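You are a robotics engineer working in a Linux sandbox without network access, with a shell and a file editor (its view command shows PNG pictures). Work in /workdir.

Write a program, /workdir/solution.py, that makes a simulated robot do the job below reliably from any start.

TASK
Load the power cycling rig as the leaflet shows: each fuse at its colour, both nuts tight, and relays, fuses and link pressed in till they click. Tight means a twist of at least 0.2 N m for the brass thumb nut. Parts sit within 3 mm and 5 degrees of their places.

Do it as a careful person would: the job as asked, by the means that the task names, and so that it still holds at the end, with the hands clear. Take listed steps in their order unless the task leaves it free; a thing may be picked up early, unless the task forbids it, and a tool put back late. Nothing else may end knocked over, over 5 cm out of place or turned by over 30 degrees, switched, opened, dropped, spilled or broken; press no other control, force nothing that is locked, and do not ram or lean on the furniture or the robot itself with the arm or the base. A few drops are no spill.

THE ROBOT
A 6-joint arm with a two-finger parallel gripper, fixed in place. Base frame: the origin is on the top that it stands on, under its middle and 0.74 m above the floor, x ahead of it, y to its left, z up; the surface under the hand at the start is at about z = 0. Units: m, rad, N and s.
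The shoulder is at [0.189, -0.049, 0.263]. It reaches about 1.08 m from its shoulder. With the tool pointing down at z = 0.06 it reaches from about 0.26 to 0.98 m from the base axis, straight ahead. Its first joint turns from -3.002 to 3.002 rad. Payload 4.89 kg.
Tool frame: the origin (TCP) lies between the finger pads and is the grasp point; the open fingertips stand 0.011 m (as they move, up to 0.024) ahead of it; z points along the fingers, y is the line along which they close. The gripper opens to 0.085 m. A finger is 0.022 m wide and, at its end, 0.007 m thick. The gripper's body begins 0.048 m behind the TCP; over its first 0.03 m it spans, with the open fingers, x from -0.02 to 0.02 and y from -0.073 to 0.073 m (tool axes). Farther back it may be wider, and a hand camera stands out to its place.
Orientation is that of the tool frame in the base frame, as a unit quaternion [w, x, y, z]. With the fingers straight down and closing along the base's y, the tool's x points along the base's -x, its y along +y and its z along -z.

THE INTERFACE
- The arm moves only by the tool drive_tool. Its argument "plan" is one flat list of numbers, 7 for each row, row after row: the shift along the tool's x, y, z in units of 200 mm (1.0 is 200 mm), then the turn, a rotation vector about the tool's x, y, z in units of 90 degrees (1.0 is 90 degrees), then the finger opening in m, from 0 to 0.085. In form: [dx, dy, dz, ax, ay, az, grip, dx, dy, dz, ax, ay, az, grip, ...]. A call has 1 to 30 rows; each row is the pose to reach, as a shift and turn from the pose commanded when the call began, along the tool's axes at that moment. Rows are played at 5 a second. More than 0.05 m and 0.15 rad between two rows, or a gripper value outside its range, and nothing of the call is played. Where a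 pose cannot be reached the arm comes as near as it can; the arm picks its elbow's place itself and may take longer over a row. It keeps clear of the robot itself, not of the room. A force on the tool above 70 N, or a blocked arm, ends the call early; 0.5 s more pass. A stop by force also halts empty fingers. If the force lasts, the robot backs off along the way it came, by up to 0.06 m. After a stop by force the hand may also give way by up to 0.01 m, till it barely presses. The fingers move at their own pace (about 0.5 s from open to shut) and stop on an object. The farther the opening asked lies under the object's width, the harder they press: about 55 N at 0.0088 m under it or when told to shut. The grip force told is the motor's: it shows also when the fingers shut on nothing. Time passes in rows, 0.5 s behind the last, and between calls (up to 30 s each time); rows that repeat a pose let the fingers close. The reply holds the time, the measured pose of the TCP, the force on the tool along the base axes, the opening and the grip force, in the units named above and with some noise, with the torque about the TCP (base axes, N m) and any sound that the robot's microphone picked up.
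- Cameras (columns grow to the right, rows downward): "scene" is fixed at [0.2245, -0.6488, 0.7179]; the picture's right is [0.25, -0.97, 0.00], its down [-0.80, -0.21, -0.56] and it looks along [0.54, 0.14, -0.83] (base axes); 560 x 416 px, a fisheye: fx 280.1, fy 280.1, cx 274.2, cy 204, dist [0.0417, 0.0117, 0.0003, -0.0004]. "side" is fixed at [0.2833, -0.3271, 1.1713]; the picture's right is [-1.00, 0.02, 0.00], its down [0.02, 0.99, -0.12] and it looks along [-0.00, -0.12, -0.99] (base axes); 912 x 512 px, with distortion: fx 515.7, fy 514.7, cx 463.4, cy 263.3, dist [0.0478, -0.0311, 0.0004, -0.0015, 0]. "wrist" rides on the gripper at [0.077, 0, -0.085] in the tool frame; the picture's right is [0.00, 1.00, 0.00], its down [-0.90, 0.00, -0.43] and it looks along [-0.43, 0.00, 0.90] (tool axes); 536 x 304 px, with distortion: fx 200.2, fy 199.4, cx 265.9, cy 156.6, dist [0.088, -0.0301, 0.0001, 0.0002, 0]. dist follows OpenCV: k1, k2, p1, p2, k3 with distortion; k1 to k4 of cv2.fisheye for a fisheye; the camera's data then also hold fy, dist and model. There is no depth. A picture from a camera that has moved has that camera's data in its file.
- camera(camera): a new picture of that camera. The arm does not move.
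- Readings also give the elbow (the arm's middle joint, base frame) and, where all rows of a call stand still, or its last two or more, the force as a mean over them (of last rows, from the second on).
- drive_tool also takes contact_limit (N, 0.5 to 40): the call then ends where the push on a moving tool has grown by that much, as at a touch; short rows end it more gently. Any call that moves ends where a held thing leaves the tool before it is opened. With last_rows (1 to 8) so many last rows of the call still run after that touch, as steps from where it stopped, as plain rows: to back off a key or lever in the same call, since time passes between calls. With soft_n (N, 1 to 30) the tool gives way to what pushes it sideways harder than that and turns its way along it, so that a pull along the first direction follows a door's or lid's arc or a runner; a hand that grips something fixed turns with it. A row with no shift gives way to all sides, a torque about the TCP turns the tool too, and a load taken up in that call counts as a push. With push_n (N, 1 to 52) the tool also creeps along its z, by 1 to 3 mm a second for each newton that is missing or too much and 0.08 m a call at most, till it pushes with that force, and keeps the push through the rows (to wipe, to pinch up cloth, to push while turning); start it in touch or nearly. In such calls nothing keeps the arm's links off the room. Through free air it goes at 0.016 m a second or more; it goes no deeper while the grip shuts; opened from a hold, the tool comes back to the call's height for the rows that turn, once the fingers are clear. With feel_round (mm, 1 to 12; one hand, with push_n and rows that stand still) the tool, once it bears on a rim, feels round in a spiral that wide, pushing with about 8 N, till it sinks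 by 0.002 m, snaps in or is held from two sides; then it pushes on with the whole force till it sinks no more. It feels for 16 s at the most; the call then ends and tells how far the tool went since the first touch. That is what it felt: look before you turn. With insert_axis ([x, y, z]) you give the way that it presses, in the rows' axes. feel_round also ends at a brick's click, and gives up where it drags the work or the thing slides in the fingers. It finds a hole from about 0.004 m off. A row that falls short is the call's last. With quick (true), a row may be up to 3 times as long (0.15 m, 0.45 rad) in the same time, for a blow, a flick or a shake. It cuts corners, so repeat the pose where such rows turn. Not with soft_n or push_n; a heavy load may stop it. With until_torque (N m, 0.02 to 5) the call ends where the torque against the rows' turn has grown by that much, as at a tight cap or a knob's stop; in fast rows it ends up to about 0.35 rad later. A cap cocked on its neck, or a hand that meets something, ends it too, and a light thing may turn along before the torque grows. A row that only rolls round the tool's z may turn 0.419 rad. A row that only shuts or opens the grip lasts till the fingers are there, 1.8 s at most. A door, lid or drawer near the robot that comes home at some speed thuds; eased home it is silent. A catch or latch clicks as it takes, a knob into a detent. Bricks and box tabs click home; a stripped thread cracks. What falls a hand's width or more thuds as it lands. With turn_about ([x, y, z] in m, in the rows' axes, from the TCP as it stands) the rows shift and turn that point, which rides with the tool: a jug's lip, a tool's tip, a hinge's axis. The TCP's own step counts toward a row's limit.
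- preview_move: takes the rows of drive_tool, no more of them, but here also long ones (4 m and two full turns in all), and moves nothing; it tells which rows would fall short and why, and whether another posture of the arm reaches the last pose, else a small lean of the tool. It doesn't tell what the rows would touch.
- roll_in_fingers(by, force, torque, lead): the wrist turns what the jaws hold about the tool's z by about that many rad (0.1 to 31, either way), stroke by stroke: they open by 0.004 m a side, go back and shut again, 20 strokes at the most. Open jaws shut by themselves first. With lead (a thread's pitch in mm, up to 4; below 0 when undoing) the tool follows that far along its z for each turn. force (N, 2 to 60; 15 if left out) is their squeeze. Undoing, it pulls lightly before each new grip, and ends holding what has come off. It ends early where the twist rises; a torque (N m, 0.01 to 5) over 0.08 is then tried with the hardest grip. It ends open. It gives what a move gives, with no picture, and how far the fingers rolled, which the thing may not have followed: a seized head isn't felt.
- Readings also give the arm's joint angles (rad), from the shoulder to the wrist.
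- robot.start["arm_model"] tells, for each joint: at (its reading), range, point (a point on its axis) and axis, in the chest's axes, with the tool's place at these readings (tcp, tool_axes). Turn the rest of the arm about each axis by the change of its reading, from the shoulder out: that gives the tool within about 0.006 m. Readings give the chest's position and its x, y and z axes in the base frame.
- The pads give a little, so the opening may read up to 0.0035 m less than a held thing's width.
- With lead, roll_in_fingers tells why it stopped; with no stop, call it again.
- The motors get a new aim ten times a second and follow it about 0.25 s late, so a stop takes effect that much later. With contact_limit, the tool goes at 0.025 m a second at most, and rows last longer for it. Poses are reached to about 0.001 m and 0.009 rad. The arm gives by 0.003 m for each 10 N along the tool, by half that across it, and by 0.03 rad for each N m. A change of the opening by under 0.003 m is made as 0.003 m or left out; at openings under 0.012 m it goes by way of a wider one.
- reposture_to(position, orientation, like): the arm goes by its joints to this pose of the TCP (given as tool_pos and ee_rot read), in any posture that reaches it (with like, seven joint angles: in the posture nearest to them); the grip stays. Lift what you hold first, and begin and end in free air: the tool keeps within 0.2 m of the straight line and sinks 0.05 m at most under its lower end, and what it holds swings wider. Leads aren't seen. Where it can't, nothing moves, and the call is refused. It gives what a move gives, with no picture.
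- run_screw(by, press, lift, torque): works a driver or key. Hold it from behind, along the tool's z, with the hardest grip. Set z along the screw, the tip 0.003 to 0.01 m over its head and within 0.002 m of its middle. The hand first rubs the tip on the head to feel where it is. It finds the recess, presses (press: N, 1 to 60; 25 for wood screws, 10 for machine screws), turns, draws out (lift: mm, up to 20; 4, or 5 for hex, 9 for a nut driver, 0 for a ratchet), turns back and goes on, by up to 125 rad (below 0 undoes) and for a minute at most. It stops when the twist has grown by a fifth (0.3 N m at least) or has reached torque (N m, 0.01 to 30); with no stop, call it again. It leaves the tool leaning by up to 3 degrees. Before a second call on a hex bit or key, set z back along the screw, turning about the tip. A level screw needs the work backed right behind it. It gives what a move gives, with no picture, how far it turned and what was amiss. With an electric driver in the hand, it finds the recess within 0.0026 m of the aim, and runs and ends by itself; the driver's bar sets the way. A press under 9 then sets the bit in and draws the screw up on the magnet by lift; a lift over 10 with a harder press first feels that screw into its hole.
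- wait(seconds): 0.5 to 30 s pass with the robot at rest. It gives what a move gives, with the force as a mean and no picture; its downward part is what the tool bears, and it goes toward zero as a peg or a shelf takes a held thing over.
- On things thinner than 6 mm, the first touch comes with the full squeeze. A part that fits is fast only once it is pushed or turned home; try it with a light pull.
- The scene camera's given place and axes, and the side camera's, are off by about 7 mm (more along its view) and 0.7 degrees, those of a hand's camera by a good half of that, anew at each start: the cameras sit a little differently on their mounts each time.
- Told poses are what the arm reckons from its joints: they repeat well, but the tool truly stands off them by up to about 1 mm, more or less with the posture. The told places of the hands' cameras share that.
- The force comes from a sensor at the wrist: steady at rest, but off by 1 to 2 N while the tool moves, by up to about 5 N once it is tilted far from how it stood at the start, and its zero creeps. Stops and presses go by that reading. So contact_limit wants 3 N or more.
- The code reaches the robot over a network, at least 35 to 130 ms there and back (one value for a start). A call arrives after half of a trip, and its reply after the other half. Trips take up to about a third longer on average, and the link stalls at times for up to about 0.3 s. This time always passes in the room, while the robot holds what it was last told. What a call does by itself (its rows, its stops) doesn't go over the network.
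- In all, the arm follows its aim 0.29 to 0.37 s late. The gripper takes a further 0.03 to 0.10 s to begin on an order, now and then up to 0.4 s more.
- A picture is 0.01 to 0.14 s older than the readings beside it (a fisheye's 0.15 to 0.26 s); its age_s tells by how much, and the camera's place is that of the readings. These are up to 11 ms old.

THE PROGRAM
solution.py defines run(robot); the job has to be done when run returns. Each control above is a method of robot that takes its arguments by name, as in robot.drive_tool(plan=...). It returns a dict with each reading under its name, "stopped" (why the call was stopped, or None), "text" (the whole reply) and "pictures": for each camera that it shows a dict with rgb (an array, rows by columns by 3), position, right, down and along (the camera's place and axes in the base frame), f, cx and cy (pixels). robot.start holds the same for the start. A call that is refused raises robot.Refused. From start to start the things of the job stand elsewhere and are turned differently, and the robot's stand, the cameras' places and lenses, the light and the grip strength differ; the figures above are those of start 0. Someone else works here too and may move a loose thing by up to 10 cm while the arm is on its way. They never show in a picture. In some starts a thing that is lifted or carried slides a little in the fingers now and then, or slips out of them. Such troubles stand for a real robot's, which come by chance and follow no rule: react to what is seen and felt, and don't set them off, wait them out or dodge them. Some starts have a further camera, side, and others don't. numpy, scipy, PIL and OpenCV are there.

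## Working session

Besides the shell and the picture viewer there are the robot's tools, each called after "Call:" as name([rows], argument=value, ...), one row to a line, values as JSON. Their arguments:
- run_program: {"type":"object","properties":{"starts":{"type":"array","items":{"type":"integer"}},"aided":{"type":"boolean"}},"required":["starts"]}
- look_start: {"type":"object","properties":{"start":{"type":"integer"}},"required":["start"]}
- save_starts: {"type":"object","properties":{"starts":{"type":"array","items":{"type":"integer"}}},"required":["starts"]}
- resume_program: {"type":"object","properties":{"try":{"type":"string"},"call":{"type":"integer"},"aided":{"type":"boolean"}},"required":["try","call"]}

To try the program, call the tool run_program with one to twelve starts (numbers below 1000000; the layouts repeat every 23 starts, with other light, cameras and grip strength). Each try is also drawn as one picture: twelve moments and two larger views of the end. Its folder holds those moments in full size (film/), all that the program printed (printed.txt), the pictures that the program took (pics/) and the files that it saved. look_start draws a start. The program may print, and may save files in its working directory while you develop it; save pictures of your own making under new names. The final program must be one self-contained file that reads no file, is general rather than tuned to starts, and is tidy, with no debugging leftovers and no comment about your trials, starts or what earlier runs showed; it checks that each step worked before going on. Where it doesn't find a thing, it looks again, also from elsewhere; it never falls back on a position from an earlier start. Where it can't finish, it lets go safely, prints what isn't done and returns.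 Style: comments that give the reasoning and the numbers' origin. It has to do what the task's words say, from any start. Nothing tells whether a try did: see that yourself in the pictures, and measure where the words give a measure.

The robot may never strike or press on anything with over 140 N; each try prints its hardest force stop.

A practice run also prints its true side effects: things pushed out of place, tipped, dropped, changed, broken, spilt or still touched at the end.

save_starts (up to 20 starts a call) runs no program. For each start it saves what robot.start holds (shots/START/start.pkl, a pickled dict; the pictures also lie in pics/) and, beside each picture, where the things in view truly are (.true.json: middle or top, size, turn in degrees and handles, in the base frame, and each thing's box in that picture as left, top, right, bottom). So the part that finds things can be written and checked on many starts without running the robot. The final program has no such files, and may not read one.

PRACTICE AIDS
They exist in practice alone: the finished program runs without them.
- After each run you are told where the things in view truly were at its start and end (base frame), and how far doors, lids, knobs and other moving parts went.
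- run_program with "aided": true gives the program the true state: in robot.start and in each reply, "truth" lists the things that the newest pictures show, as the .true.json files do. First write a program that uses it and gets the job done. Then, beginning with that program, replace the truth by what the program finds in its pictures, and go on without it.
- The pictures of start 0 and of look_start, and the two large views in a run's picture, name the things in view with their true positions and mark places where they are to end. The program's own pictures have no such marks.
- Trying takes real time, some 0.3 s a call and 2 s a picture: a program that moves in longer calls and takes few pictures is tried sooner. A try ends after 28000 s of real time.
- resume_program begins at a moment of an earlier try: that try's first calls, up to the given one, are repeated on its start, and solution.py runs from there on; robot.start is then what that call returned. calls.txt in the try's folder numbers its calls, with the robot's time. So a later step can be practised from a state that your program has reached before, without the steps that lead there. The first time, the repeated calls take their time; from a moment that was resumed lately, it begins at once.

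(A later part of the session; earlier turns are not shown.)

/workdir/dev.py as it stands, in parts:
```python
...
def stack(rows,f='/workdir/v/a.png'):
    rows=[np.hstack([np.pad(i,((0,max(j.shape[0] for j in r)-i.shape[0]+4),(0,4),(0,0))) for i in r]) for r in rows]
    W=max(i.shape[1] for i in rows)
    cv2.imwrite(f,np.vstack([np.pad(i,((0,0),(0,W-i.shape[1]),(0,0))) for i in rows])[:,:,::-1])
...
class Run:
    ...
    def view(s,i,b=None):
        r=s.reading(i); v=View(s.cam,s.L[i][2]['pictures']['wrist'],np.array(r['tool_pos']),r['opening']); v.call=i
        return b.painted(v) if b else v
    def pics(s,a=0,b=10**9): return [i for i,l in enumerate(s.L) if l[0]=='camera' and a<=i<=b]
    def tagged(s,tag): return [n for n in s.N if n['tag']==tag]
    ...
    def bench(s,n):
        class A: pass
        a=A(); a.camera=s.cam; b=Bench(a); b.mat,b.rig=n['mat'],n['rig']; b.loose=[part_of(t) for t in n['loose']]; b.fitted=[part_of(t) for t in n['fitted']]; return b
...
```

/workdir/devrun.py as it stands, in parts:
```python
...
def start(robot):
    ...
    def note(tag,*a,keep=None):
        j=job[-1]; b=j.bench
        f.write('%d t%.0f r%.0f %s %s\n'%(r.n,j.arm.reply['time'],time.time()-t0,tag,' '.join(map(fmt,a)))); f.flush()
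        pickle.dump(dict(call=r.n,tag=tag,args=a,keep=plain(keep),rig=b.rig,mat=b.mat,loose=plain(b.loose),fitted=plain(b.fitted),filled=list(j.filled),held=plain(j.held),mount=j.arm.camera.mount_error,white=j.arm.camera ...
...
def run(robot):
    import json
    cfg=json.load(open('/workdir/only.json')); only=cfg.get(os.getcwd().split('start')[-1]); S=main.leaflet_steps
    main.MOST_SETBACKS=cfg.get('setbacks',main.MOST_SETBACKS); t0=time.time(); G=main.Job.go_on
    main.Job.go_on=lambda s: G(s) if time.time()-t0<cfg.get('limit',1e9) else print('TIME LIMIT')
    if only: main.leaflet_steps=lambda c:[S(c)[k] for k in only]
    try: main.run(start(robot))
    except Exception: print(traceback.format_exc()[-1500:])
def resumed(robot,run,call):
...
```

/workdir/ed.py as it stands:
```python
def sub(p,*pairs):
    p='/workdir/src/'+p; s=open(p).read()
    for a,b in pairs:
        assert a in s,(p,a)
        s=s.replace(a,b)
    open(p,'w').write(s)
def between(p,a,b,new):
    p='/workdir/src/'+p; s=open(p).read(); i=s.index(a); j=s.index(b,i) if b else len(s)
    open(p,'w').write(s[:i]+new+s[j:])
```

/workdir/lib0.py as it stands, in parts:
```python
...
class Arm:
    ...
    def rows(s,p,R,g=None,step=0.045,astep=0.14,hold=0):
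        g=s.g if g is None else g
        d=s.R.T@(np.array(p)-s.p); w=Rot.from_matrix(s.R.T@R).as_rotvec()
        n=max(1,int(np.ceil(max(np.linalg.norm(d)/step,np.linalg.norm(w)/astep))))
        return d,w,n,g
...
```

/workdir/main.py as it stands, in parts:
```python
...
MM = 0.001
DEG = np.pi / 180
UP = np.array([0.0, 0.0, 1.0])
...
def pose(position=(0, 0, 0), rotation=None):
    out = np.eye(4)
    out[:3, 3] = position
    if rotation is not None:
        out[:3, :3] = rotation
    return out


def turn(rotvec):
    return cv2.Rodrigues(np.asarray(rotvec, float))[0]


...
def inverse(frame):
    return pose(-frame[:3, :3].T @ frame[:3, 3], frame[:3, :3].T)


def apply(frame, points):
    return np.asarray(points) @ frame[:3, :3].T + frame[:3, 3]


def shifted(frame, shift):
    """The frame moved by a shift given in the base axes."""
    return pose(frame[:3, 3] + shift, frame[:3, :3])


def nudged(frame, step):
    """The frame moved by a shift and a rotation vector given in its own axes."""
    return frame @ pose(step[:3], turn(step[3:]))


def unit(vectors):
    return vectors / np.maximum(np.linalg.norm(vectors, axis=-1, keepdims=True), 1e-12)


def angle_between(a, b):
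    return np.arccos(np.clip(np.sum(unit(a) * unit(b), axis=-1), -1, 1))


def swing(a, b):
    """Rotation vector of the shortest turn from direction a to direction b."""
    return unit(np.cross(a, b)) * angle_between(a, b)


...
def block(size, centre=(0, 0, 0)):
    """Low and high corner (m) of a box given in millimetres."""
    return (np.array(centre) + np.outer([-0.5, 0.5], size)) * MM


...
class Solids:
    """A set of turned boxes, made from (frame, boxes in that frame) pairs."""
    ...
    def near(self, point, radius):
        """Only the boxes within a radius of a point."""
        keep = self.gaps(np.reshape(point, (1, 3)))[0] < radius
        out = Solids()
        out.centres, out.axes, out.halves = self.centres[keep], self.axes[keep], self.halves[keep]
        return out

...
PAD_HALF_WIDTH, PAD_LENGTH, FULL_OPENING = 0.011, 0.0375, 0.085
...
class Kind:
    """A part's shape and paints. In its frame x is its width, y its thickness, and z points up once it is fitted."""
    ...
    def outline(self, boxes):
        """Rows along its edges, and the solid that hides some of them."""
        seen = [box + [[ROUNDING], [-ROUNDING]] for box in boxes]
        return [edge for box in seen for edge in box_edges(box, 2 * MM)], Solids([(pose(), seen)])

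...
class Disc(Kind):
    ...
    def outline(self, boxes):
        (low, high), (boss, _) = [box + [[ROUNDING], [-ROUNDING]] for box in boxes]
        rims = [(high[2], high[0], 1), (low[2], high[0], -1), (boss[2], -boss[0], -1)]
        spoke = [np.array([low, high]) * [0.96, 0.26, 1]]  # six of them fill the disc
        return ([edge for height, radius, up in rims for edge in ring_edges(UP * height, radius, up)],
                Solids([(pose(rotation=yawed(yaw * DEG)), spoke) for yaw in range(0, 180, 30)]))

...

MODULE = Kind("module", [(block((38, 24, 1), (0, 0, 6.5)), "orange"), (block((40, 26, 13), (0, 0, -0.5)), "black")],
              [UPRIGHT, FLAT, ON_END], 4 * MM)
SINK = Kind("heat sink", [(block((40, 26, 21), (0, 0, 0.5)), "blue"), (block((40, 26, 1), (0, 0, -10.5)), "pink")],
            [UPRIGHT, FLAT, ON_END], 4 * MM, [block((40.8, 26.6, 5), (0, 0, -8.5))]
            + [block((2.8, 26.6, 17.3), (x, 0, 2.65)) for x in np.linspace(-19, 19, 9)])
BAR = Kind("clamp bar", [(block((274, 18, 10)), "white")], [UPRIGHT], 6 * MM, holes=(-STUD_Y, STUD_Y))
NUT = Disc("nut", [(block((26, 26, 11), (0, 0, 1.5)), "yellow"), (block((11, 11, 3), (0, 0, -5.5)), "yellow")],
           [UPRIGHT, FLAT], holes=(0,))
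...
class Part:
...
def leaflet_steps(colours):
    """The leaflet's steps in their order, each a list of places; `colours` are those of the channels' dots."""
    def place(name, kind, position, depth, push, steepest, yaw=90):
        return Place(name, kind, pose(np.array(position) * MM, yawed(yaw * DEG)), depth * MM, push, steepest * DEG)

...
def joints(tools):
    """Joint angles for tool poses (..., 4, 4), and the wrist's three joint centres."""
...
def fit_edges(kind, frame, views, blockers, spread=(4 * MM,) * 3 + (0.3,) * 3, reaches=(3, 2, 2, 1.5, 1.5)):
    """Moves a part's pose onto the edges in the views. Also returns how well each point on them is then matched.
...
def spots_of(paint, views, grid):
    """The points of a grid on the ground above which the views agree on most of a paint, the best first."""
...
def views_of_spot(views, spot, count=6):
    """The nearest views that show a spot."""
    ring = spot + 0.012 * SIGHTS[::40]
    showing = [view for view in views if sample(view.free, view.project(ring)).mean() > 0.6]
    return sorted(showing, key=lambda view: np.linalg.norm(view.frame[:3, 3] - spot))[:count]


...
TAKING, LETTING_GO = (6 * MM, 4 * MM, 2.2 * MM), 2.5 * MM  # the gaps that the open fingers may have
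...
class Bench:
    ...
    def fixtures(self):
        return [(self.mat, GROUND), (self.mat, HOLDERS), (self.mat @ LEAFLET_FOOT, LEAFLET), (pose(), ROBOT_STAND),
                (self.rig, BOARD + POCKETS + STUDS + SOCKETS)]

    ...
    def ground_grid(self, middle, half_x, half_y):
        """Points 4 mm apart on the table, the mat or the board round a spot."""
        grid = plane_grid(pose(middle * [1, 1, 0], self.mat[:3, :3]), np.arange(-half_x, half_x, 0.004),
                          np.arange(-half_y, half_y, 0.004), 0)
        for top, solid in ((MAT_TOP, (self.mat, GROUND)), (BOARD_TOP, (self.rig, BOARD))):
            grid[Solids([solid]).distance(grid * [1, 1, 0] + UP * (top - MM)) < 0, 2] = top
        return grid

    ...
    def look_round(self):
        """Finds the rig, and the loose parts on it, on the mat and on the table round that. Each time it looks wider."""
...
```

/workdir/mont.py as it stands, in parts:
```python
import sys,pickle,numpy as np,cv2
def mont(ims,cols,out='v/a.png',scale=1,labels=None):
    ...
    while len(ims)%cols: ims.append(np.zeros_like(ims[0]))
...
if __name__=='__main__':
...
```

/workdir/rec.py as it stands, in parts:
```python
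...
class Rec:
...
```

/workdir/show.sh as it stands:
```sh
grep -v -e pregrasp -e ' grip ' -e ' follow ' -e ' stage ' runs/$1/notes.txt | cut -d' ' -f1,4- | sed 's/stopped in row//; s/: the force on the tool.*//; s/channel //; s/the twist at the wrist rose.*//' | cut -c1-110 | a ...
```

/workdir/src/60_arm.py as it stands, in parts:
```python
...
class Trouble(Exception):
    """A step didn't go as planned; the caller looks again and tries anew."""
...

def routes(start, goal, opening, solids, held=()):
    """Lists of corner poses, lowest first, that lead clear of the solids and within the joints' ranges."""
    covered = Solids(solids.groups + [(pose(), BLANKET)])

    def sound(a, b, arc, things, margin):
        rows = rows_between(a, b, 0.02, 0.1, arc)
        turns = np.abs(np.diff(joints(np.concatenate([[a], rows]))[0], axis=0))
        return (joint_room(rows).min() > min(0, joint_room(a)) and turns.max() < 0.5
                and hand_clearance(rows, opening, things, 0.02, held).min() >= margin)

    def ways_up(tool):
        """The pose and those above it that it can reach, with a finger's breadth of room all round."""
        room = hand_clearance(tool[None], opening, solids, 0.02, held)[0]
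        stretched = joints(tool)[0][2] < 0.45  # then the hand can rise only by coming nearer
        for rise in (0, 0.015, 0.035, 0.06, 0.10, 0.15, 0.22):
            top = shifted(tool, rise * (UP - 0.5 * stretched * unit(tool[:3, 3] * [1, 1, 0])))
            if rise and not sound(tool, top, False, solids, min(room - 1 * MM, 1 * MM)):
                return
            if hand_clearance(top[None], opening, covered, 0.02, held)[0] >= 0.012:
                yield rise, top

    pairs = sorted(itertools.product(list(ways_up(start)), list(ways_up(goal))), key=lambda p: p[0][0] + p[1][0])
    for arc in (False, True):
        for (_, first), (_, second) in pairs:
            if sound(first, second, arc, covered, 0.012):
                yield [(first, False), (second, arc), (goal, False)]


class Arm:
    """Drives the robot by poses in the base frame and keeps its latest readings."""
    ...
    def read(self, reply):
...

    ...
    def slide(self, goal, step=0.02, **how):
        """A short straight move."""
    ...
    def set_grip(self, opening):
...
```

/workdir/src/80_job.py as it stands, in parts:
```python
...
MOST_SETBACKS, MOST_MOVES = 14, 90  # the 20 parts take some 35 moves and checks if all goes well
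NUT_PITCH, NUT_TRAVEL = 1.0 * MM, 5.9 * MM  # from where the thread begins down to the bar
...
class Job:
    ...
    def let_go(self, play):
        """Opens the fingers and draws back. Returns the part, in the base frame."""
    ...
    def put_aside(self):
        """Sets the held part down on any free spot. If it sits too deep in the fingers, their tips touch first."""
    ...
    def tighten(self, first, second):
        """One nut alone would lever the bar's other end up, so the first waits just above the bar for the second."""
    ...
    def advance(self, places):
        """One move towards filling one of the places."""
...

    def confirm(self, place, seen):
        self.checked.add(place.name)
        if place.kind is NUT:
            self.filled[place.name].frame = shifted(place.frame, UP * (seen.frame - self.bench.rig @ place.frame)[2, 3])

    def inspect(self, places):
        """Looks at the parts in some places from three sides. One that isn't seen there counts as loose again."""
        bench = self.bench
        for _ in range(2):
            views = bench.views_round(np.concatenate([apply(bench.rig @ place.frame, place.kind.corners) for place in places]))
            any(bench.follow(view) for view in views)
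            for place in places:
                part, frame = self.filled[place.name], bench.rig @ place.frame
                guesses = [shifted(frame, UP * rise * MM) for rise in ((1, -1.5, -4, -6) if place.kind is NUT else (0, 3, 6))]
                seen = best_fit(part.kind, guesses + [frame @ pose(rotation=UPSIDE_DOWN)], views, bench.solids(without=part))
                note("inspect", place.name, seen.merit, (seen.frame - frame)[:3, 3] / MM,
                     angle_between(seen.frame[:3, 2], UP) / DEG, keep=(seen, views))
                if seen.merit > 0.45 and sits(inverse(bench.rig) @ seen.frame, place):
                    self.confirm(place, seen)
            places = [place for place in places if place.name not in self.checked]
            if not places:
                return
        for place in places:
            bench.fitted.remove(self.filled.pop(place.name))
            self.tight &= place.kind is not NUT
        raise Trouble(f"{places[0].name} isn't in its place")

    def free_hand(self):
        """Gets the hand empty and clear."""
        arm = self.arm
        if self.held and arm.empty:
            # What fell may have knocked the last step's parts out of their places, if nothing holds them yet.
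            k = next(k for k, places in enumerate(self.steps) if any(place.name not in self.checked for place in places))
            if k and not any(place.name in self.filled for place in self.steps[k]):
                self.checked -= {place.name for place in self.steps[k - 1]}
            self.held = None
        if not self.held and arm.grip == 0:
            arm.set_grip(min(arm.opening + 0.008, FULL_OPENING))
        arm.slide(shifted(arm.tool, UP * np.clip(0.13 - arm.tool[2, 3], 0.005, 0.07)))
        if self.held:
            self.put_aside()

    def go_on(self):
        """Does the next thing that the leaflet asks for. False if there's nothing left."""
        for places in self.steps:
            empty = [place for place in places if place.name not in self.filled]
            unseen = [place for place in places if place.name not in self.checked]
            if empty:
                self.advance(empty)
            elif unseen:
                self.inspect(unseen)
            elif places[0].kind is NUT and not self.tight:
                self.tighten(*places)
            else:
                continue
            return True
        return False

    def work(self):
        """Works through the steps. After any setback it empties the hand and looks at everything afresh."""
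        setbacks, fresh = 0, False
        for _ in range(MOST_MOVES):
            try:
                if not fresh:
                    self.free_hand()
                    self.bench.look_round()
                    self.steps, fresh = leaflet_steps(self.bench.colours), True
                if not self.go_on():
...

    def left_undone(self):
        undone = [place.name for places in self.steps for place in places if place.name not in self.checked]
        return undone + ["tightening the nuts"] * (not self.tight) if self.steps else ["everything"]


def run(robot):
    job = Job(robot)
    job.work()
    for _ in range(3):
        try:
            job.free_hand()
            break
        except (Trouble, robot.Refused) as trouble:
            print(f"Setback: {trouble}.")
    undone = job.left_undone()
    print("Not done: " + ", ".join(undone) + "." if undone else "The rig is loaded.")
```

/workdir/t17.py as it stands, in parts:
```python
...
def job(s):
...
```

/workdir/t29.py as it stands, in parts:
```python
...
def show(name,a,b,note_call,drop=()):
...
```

View /workdir/v/a.png

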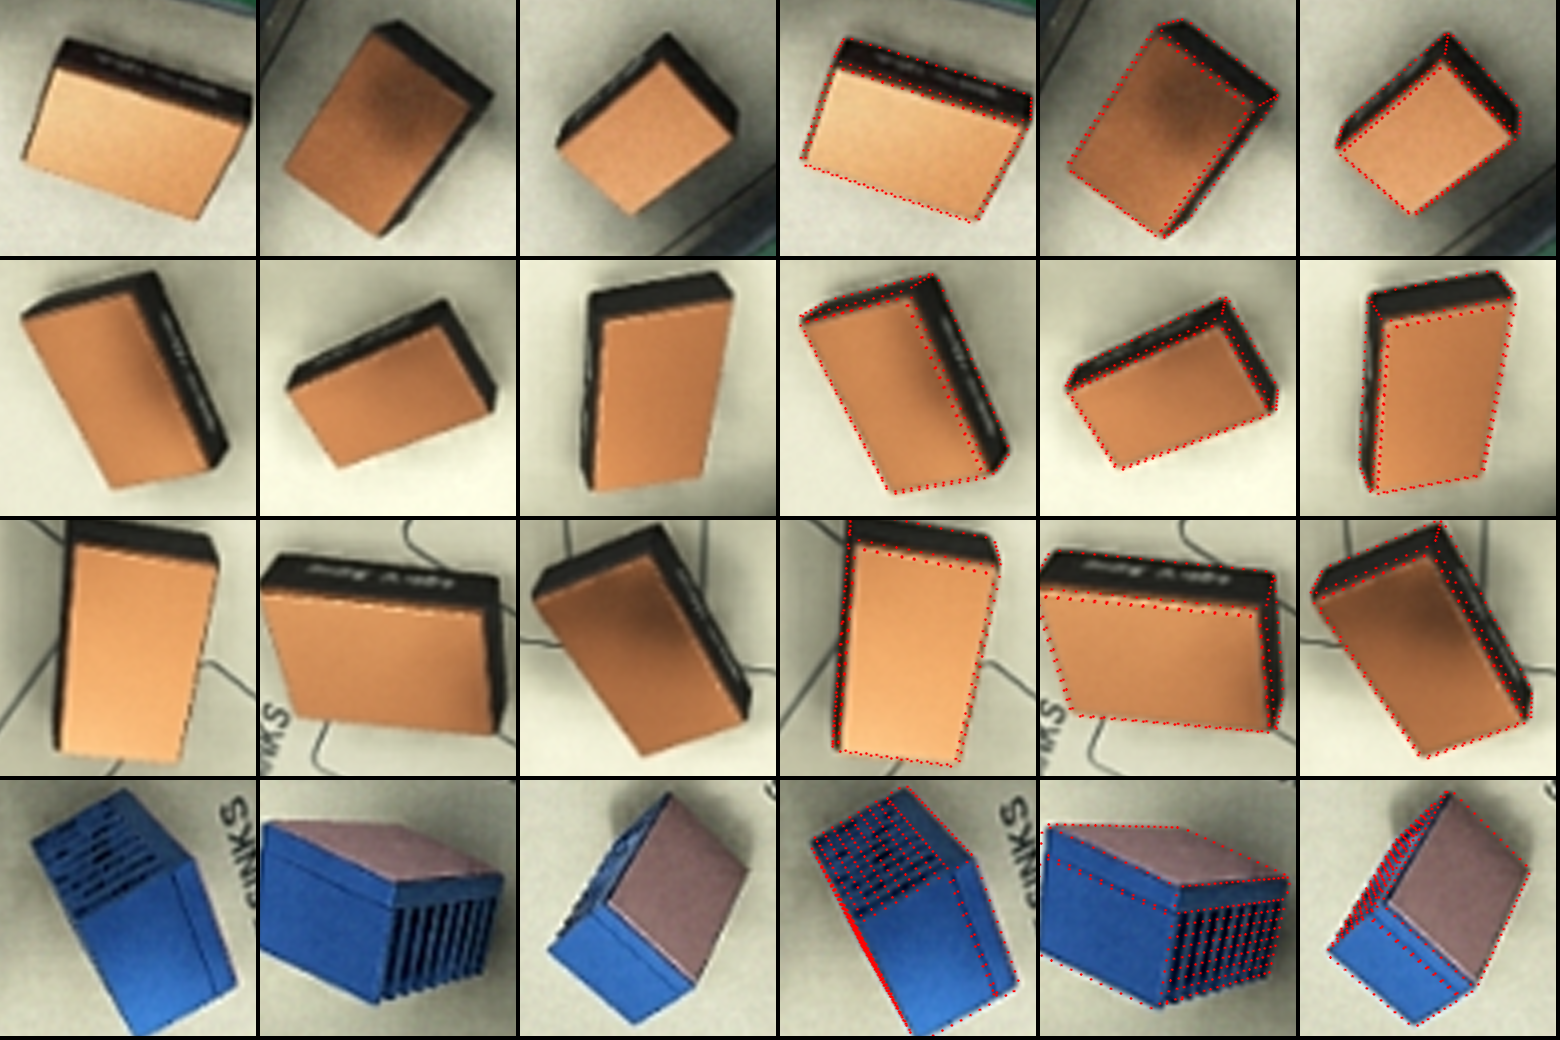

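```bash
cd /workdir && export OMP_NUM_THREADS=1 OPENBLAS_NUM_THREADS=1 && cat > t37.py <<'E'
from dev import *
class Q:
    def __init__(s,boxes):
        e,s.core=Kind.outline(None,boxes); s.edges=np.array(e)
C=[]
for r in ('021_start44','021_start45','017_start42','017_start43','017_start41','016_start0'):
    R=Run(r)
    for n in R.tagged('close'):
        nm,f,_=n['keep'][0]
        if nm=='module' and f[2,2]>0.995 and abs(f[2,3]-0.015)<0.001:
            B=R.bench(n); g=pose([f[0,3],f[1,3],0.015],turn(swing(f[:3,2],UP))@f[:3,:3]); C.append([g,[R.view(i) for _,i in n['keep'][1]],Solids(B.fixtures()).near(f[:3,3],0.1)])
print(len(C))
def score(name,boxes):
    q=Q(boxes); o=[]; rng=np.random.default_rng(0)
    for g,V,S in C:
        F=[fit_edges(q,nudged(g,np.r_[rng.normal(0,0.5*MM,3),rng.normal(0,3*DEG,3)]),V,S) for _ in range(4)]; f,m=max(F,key=lambda x:x[1].mean())
        o.append((m.mean(),angle_between(f[:3,2],UP)/DEG,f[2,3]/MM-15))
    o=np.array(o); print(name,'share %.3f tilt %.2f max %.1f z %.2f sd %.2f'%(o[:,0].mean(),o[:,1].mean(),o[:,1].max(),o[:,2].mean(),o[:,2].std()),flush=True)
score('now',MODULE.boxes)
for d in ((40,26,14),(40,26,13.3),(40.5,26.5,13.3),(40,26,12.6),(40.5,26.5,12.6),(39.5,25.5,13.3)): score(d,[block(d,(0,0,(d[2]-14)/2))])
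for p in ((39,25,1),(40,26,1.5),(39,25,1.5),(40,26,2),(39.5,25.5,2)): score(p,[block(p,(0,0,7-p[2]/2)),block((40,26,14-p[2]),(0,0,-p[2]/2))])
E
python3 t37.py
```

```text
25
now share 0.626 tilt 1.89 max 3.4 z 0.12 sd 0.31
(40, 26, 14) share 0.678 tilt 2.84 max 7.7 z -0.56 sd 0.45
(40, 26, 13.3) share 0.695 tilt 2.22 max 5.3 z -0.09 sd 0.38
(40.5, 26.5, 13.3) share 0.638 tilt 3.60 max 5.1 z -0.30 sd 0.45
(40, 26, 12.6) share 0.682 tilt 2.46 max 6.2 z 0.37 sd 0.35
(40.5, 26.5, 12.6) share 0.656 tilt 3.67 max 6.2 z 0.15 sd 0.38
(39.5, 25.5, 13.3) share 0.717 tilt 1.33 max 4.3 z 0.12 sd 0.40
(39, 25, 1) share 0.682 tilt 1.08 max 2.1 z -0.06 sd 0.38
(40, 26, 1.5) share 0.592 tilt 3.59 max 7.6 z -0.33 sd 0.66
(39, 25, 1.5) share 0.646 tilt 0.93 max 2.2 z 0.06 sd 0.35
(40, 26, 2) share 0.562 tilt 4.39 max 8.2 z -0.46 sd 0.60
(39.5, 25.5, 2) share 0.574 tilt 2.67 max 5.7 z -0.16 sd 0.37
```

```bash
cd /workdir && export OMP_NUM_THREADS=1 OPENBLAS_NUM_THREADS=1 && cat > /tmp/e.py <<'E'
from ed import *
sub('15_parts.py',('block((38, 24, 1), (0, 0, 6.5))','block((39, 25, 1), (0, 0, 6.5))'))
E
PYTHONPATH=/workdir python3 /tmp/e.py; python3 build.py; bash show.sh 017_start41 150 320 | cut -c1-200 | tail -8; cat > t30.py <<'E'
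from dev import *
import main
R=Run('017_start41'); n=[n for n in R.N if n['call']<=268][-1]; B=R.bench(n)
V=[R.view(i,B) for i in R.pics(255,310)]; print([v.call for v in V],n['filled'])
g=B.ground_grid(B.rig[:3,3],0.11,0.17); S=spots_of('blue',V,g); print((apply(inverse(B.rig),S)/MM).round())
W=views_of_spot(V,apply(B.rig,[-0.046,0,0.05]),4); print([v.call for v in W])
stack([[v.rgb.astype(np.uint8),(np.repeat(v.maps['blue'][...,None],3,2)*127+128).astype(np.uint8)] for v in W[:3]])
E
python3 t30.py
```

```text
152 inspect 3's module 0.636 [0.1 0.1 0.3] [2.9 0.3 0.3]
152 inspect 4's module 0.614 [0.3 0.4 0.2] [2.4 0.9 -0.1]
161 close heat sink 0.805 [172.2 -161.5 18.1] [-0.2 -0.0 -1.0] 0.82 | 168 move 1's heat sink 25.1 0.82 0 | 171 hover [-0.4 -0.2 0.0] 0.482 [0.4 0.1 -0.0] [-0.0 7.8 0.0] | 173 touch [0.5 0.2 1.0] [0.4 
184 close heat sink 0.778 [58.7 -271.6 18.2] [-0.1 0.2 -0.2] 0.801 | 192 move 2's heat sink 25.1 4.26 5 | 195 hover [0.1 0.0 0.0] 0.458 [0.5 0.1 -3.6] [0.1 9.1 -0.0] | 197 touch [0.4 -0.2 6.8] [0.2 1.
209 TROUBLE 2's heat sink doesn't go in 
220 close heat sink 0.868 [112.0 -372.0 18.3] [-0.6 1.7 0.8] 0.443 | 227 move 2's heat sink 25.1 5.43 5 | 230 hover [0.2 0.0 0.0] 0.499 [-0.2 0.0 0.1] [-0.0 7.5 0.1] | 232 touch [0.1 0.3 16.0] [0.7 0.
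244 TROUBLE 2's heat sink doesn't go in 
255 close heat sink 0.846 [175.8 -40.7 18.5] [-0.7 -0.0 0.1] 0.11 | 262 move 2's heat sink 23.9 14.9 15 | 265 hover [-0.1 -0.6 0.0] 0.542 [-3.2 0.1 -0.2] [0.1 -10.1 -0.1] | 267 touch [0.1 0.1 2.3] [-1
[255, 258, 265, 273, 276, 279, 282, 285, 288, 291, 294, 297, 300, 303, 306, 309] ["channel 1's module", "channel 2's module", "channel 3's module", "channel 4's module", "channel 1's heat sink"]
[[-54.  30.  31.]
 [-46. -94.  31.]
 [-46. -22.  45.]]
[265, 279, 282, 309]
```

View /workdir/v/a.png

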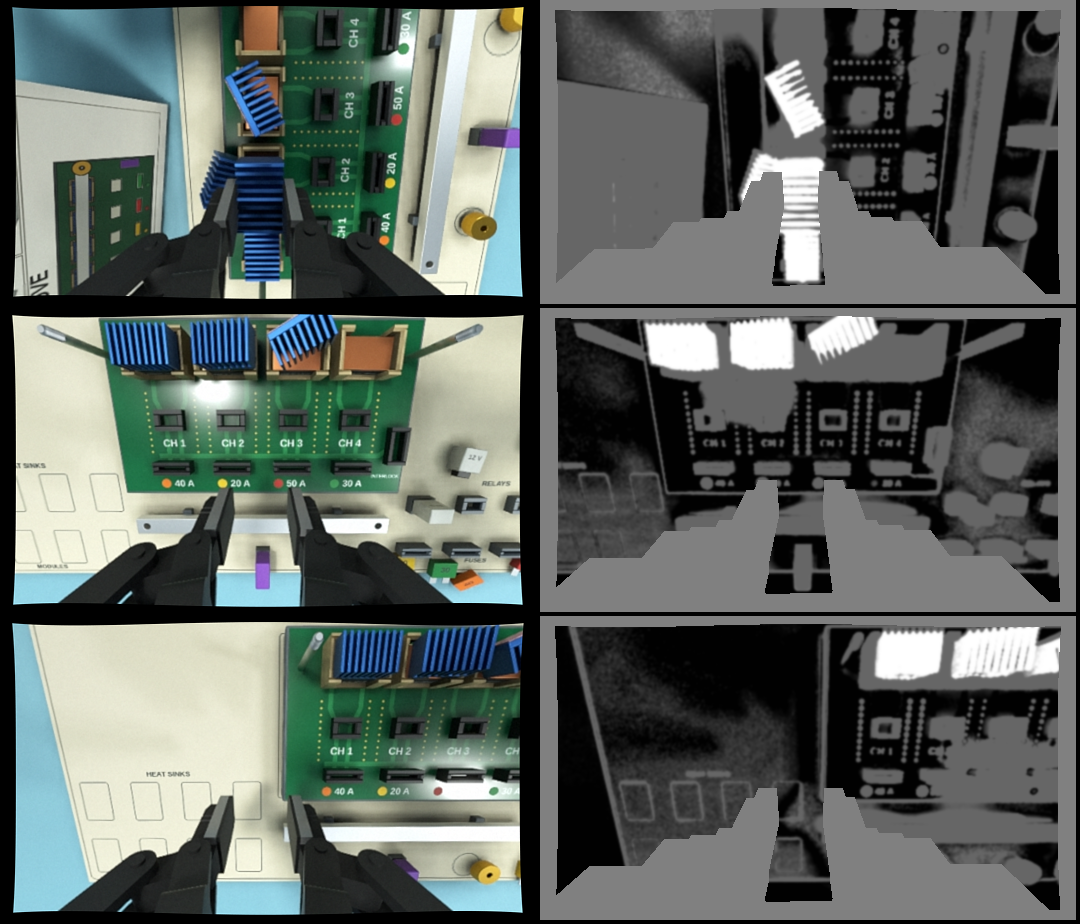

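```bash
cd /workdir && export OMP_NUM_THREADS=1 OPENBLAS_NUM_THREADS=1 && cat > /tmp/e.py <<'E'
from ed import *
sub('60_arm.py',
('''        stretched = joints(tool)[0][2] < 0.45  # then the hand can rise only by coming nearer
''',''),
('''            top = shifted(tool, rise * (UP - 0.5 * stretched * unit(tool[:3, 3] * [1, 1, 0])))
''','''            top = raised(tool, rise)
'''),
('''def routes(''','''def raised(tool, rise):
    """A pose higher up. A nearly stretched arm can rise only by coming nearer."""
    stretched = joints(tool)[0][2] < 0.45
    return shifted(tool, rise * (UP - 0.5 * stretched * unit(tool[:3, 3] * [1, 1, 0])))


def routes('''))
between('80_job.py','    def confirm(','    def inspect(','''    def confirm(self, place, seen):
        """Notes that a part was seen in its place, and for a nut how far down its thread."""
        self.checked.add(place.name)
        if place.kind is NUT:
            rise = (seen.frame - self.bench.rig @ place.frame)[2, 3]
            self.filled[place.name].frame = shifted(place.frame, UP * rise)
            if self.tight and rise > 2 * MM - NUT_TRAVEL:
                self.tight = False
                raise Trouble(f"{place.name} isn't down on the bar")

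''')
between('80_job.py','    def free_hand(','    def left_undone(','''    def free_hand(self):
        """Gets the hand empty and clear."""
        arm = self.arm
        if arm.empty:
            self.held = None
        if not self.held and arm.grip == 0:
            arm.set_grip(min(arm.opening + 0.008, FULL_OPENING))
        if arm.tool[2, 3] < 0.125:
            arm.slide(raised(arm.tool, min(0.13 - arm.tool[2, 3], 0.07)))
        if self.held:
            self.put_aside()

    def go_on(self):
        """Does the next thing that the leaflet asks for. False if there's nothing left."""
        for places in self.steps:
            empty = [place for place in places if place.name not in self.filled]
            unseen = [place for place in places if place.name in self.filled and place.name not in self.checked]
            if unseen and (self.setbacks or not empty):
                self.inspect(unseen)
            elif empty:
                self.advance(empty)
            elif places[0].kind is NUT and not self.tight:
                self.tighten(*places)
            else:
                continue
            return True
        return False

    def work(self):
        """Works through the steps. After any setback it empties the hand and looks at everything afresh."""
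        setbacks, fresh = 0, False
        for _ in range(MOST_MOVES):
            try:
                if not fresh:
                    self.free_hand()
                    self.bench.look_round()
                    self.steps, fresh = leaflet_steps(self.bench.colours), True
                if not self.go_on():
                    return
            except (Trouble, self.arm.robot.Refused) as trouble:
                print(f"Setback: {trouble}.")
                note("TROUBLE", str(trouble), self.arm.stopped)
                setbacks, self.setbacks, fresh = setbacks + 1, self.setbacks + 1, False
                if setbacks > MOST_SETBACKS:
                    return
                # Until the bar holds them, the heat sinks are easily knocked off.
                if all(part.kind is not BAR for part in self.bench.fitted):
                    self.checked -= {name for name, part in self.filled.items() if part.kind is SINK}

    def finish(self):
        """Leaves the hand empty and clear. If no free spot can be reached, a held part is set down where it is."""
        for last_resort in (False, False, True):
            try:
                if last_resort and self.held:
                    self.arm.slide(shifted(self.arm.tool, -UP * self.arm.tool[2, 3]), contact_limit=4)
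                    self.let_go(LETTING_GO)
                return self.free_hand()
            except (Trouble, self.arm.robot.Refused) as trouble:
                print(f"Setback: {trouble}.")

''')
between('80_job.py','    for _ in range(3):\n        try:\n            job.free_hand()','    undone = job.left','    job.finish()\n')
s=open('devrun.py').read()
s=s.replace("""    try: main.run(start(robot))
""","""    r=start(robot); p=cfg.get('drops',{}).get(os.getcwd().split('start')[-1],0); rng=np.random.default_rng(int(os.getcwd().split('start')[-1])); P=main.Arm.play; PL=main.Arm.plan; drop=[]
    def play(s,rows,**how):
        if how.get('quick') and s.grip==0 and len(rows)<24 and rng.random()<p:
            k=int(len(rows)*rng.random()**0.6); main.note('DROP',k,len(rows),rows[k][:3,3]*1000); drop[:]=[k,s.opening+0.008]; rows=list(rows)+[rows[-1]]*6
        try: P(s,rows,**how)
        finally: drop.clear()
    def plan(s,rows,st):
        out=PL(s,rows,st)
        for j in range(drop[0],min(drop[0]+3,len(rows))) if drop else (): out[7*j+6]=drop[1]
        return out
    main.Arm.play,main.Arm.plan=play,plan
    try: main.run(r)
""")
open('devrun.py','w').write(s)
E
PYTHONPATH=/workdir python3 /tmp/e.py; python3 build.py; tail -22 src/80_job.py; time python3 t17.py
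```

```text
    def finish(self):
        """Leaves the hand empty and clear. If no free spot can be reached, a held part is set down where it is."""
        for last_resort in (False, False, True):
            try:
                if last_resort and self.held:
                    self.arm.slide(shifted(self.arm.tool, -UP * self.arm.tool[2, 3]), contact_limit=4)
                    self.let_go(LETTING_GO)
                return self.free_hand()
            except (Trouble, self.arm.robot.Refused) as trouble:
                print(f"Setback: {trouble}.")

    def left_undone(self):
        undone = [place.name for places in self.steps for place in places if place.name not in self.checked]
        return undone + ["tightening the nuts"] * (not self.tight) if self.steps else ["everything"]


def run(robot):
    job = Job(robot)
    job.work()
    job.finish()
    undone = job.left_undone()
    print("Not done: " + ", ".join(undone) + "." if undone else "The rig is loaded.")
0 n=20 86s min 0.89
5 n=20 89s min 0.79
13 n=20 60s min 0.91 | heat sink d3.8 a13 m0.98 | heat sink d7.6 a3 m1.00
15 n=20 61s min 0.88 | relay d2.6 a4 m0.96
23 n=20 71s min 0.84 | heat sink d2.7 a1 m0.96 | red fuse d3.1 a11 m0.84
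24 n=20 75s min 0.96
25 n=20 65s min 0.75
26 n=20 69s min 0.96 | heat sink d10.0 a3 m1.06
27 n=20 66s min 0.86
28 n=20 63s min 0.86 | module d3.4 a0 m0.97
29 n=20 77s min 0.93
30 n=20 74s min 0.85
32 n=20 60s min 0.94
31 n=20 70s min 0.86 | heat sink d4.9 a1 m1.13 | heat sink d1.3 a9 m1.01
34 n=20 46s min 0.78
33 n=20 59s min 0.86
Still running in the background as job /tmp/bash_jobs.1000/ddecc00af7c1 (pid 8238).
```

```bash
cd /workdir && sleep 60; cat /tmp/bash_jobs.1000/ddecc00af7c1/stdout | tail -2; echo '{"drops":{"54":0.2,"55":0.2,"56":0.2,"57":0.2,"58":0.2},"setbacks":12,"limit":7000}' > only.json
```

```text
35 n=20 54s min 0.69
37 n=20 54s min 0.83 | heat sink d9.5 a2 m0.98 | heat sink d11.0 a4 m0.99
```

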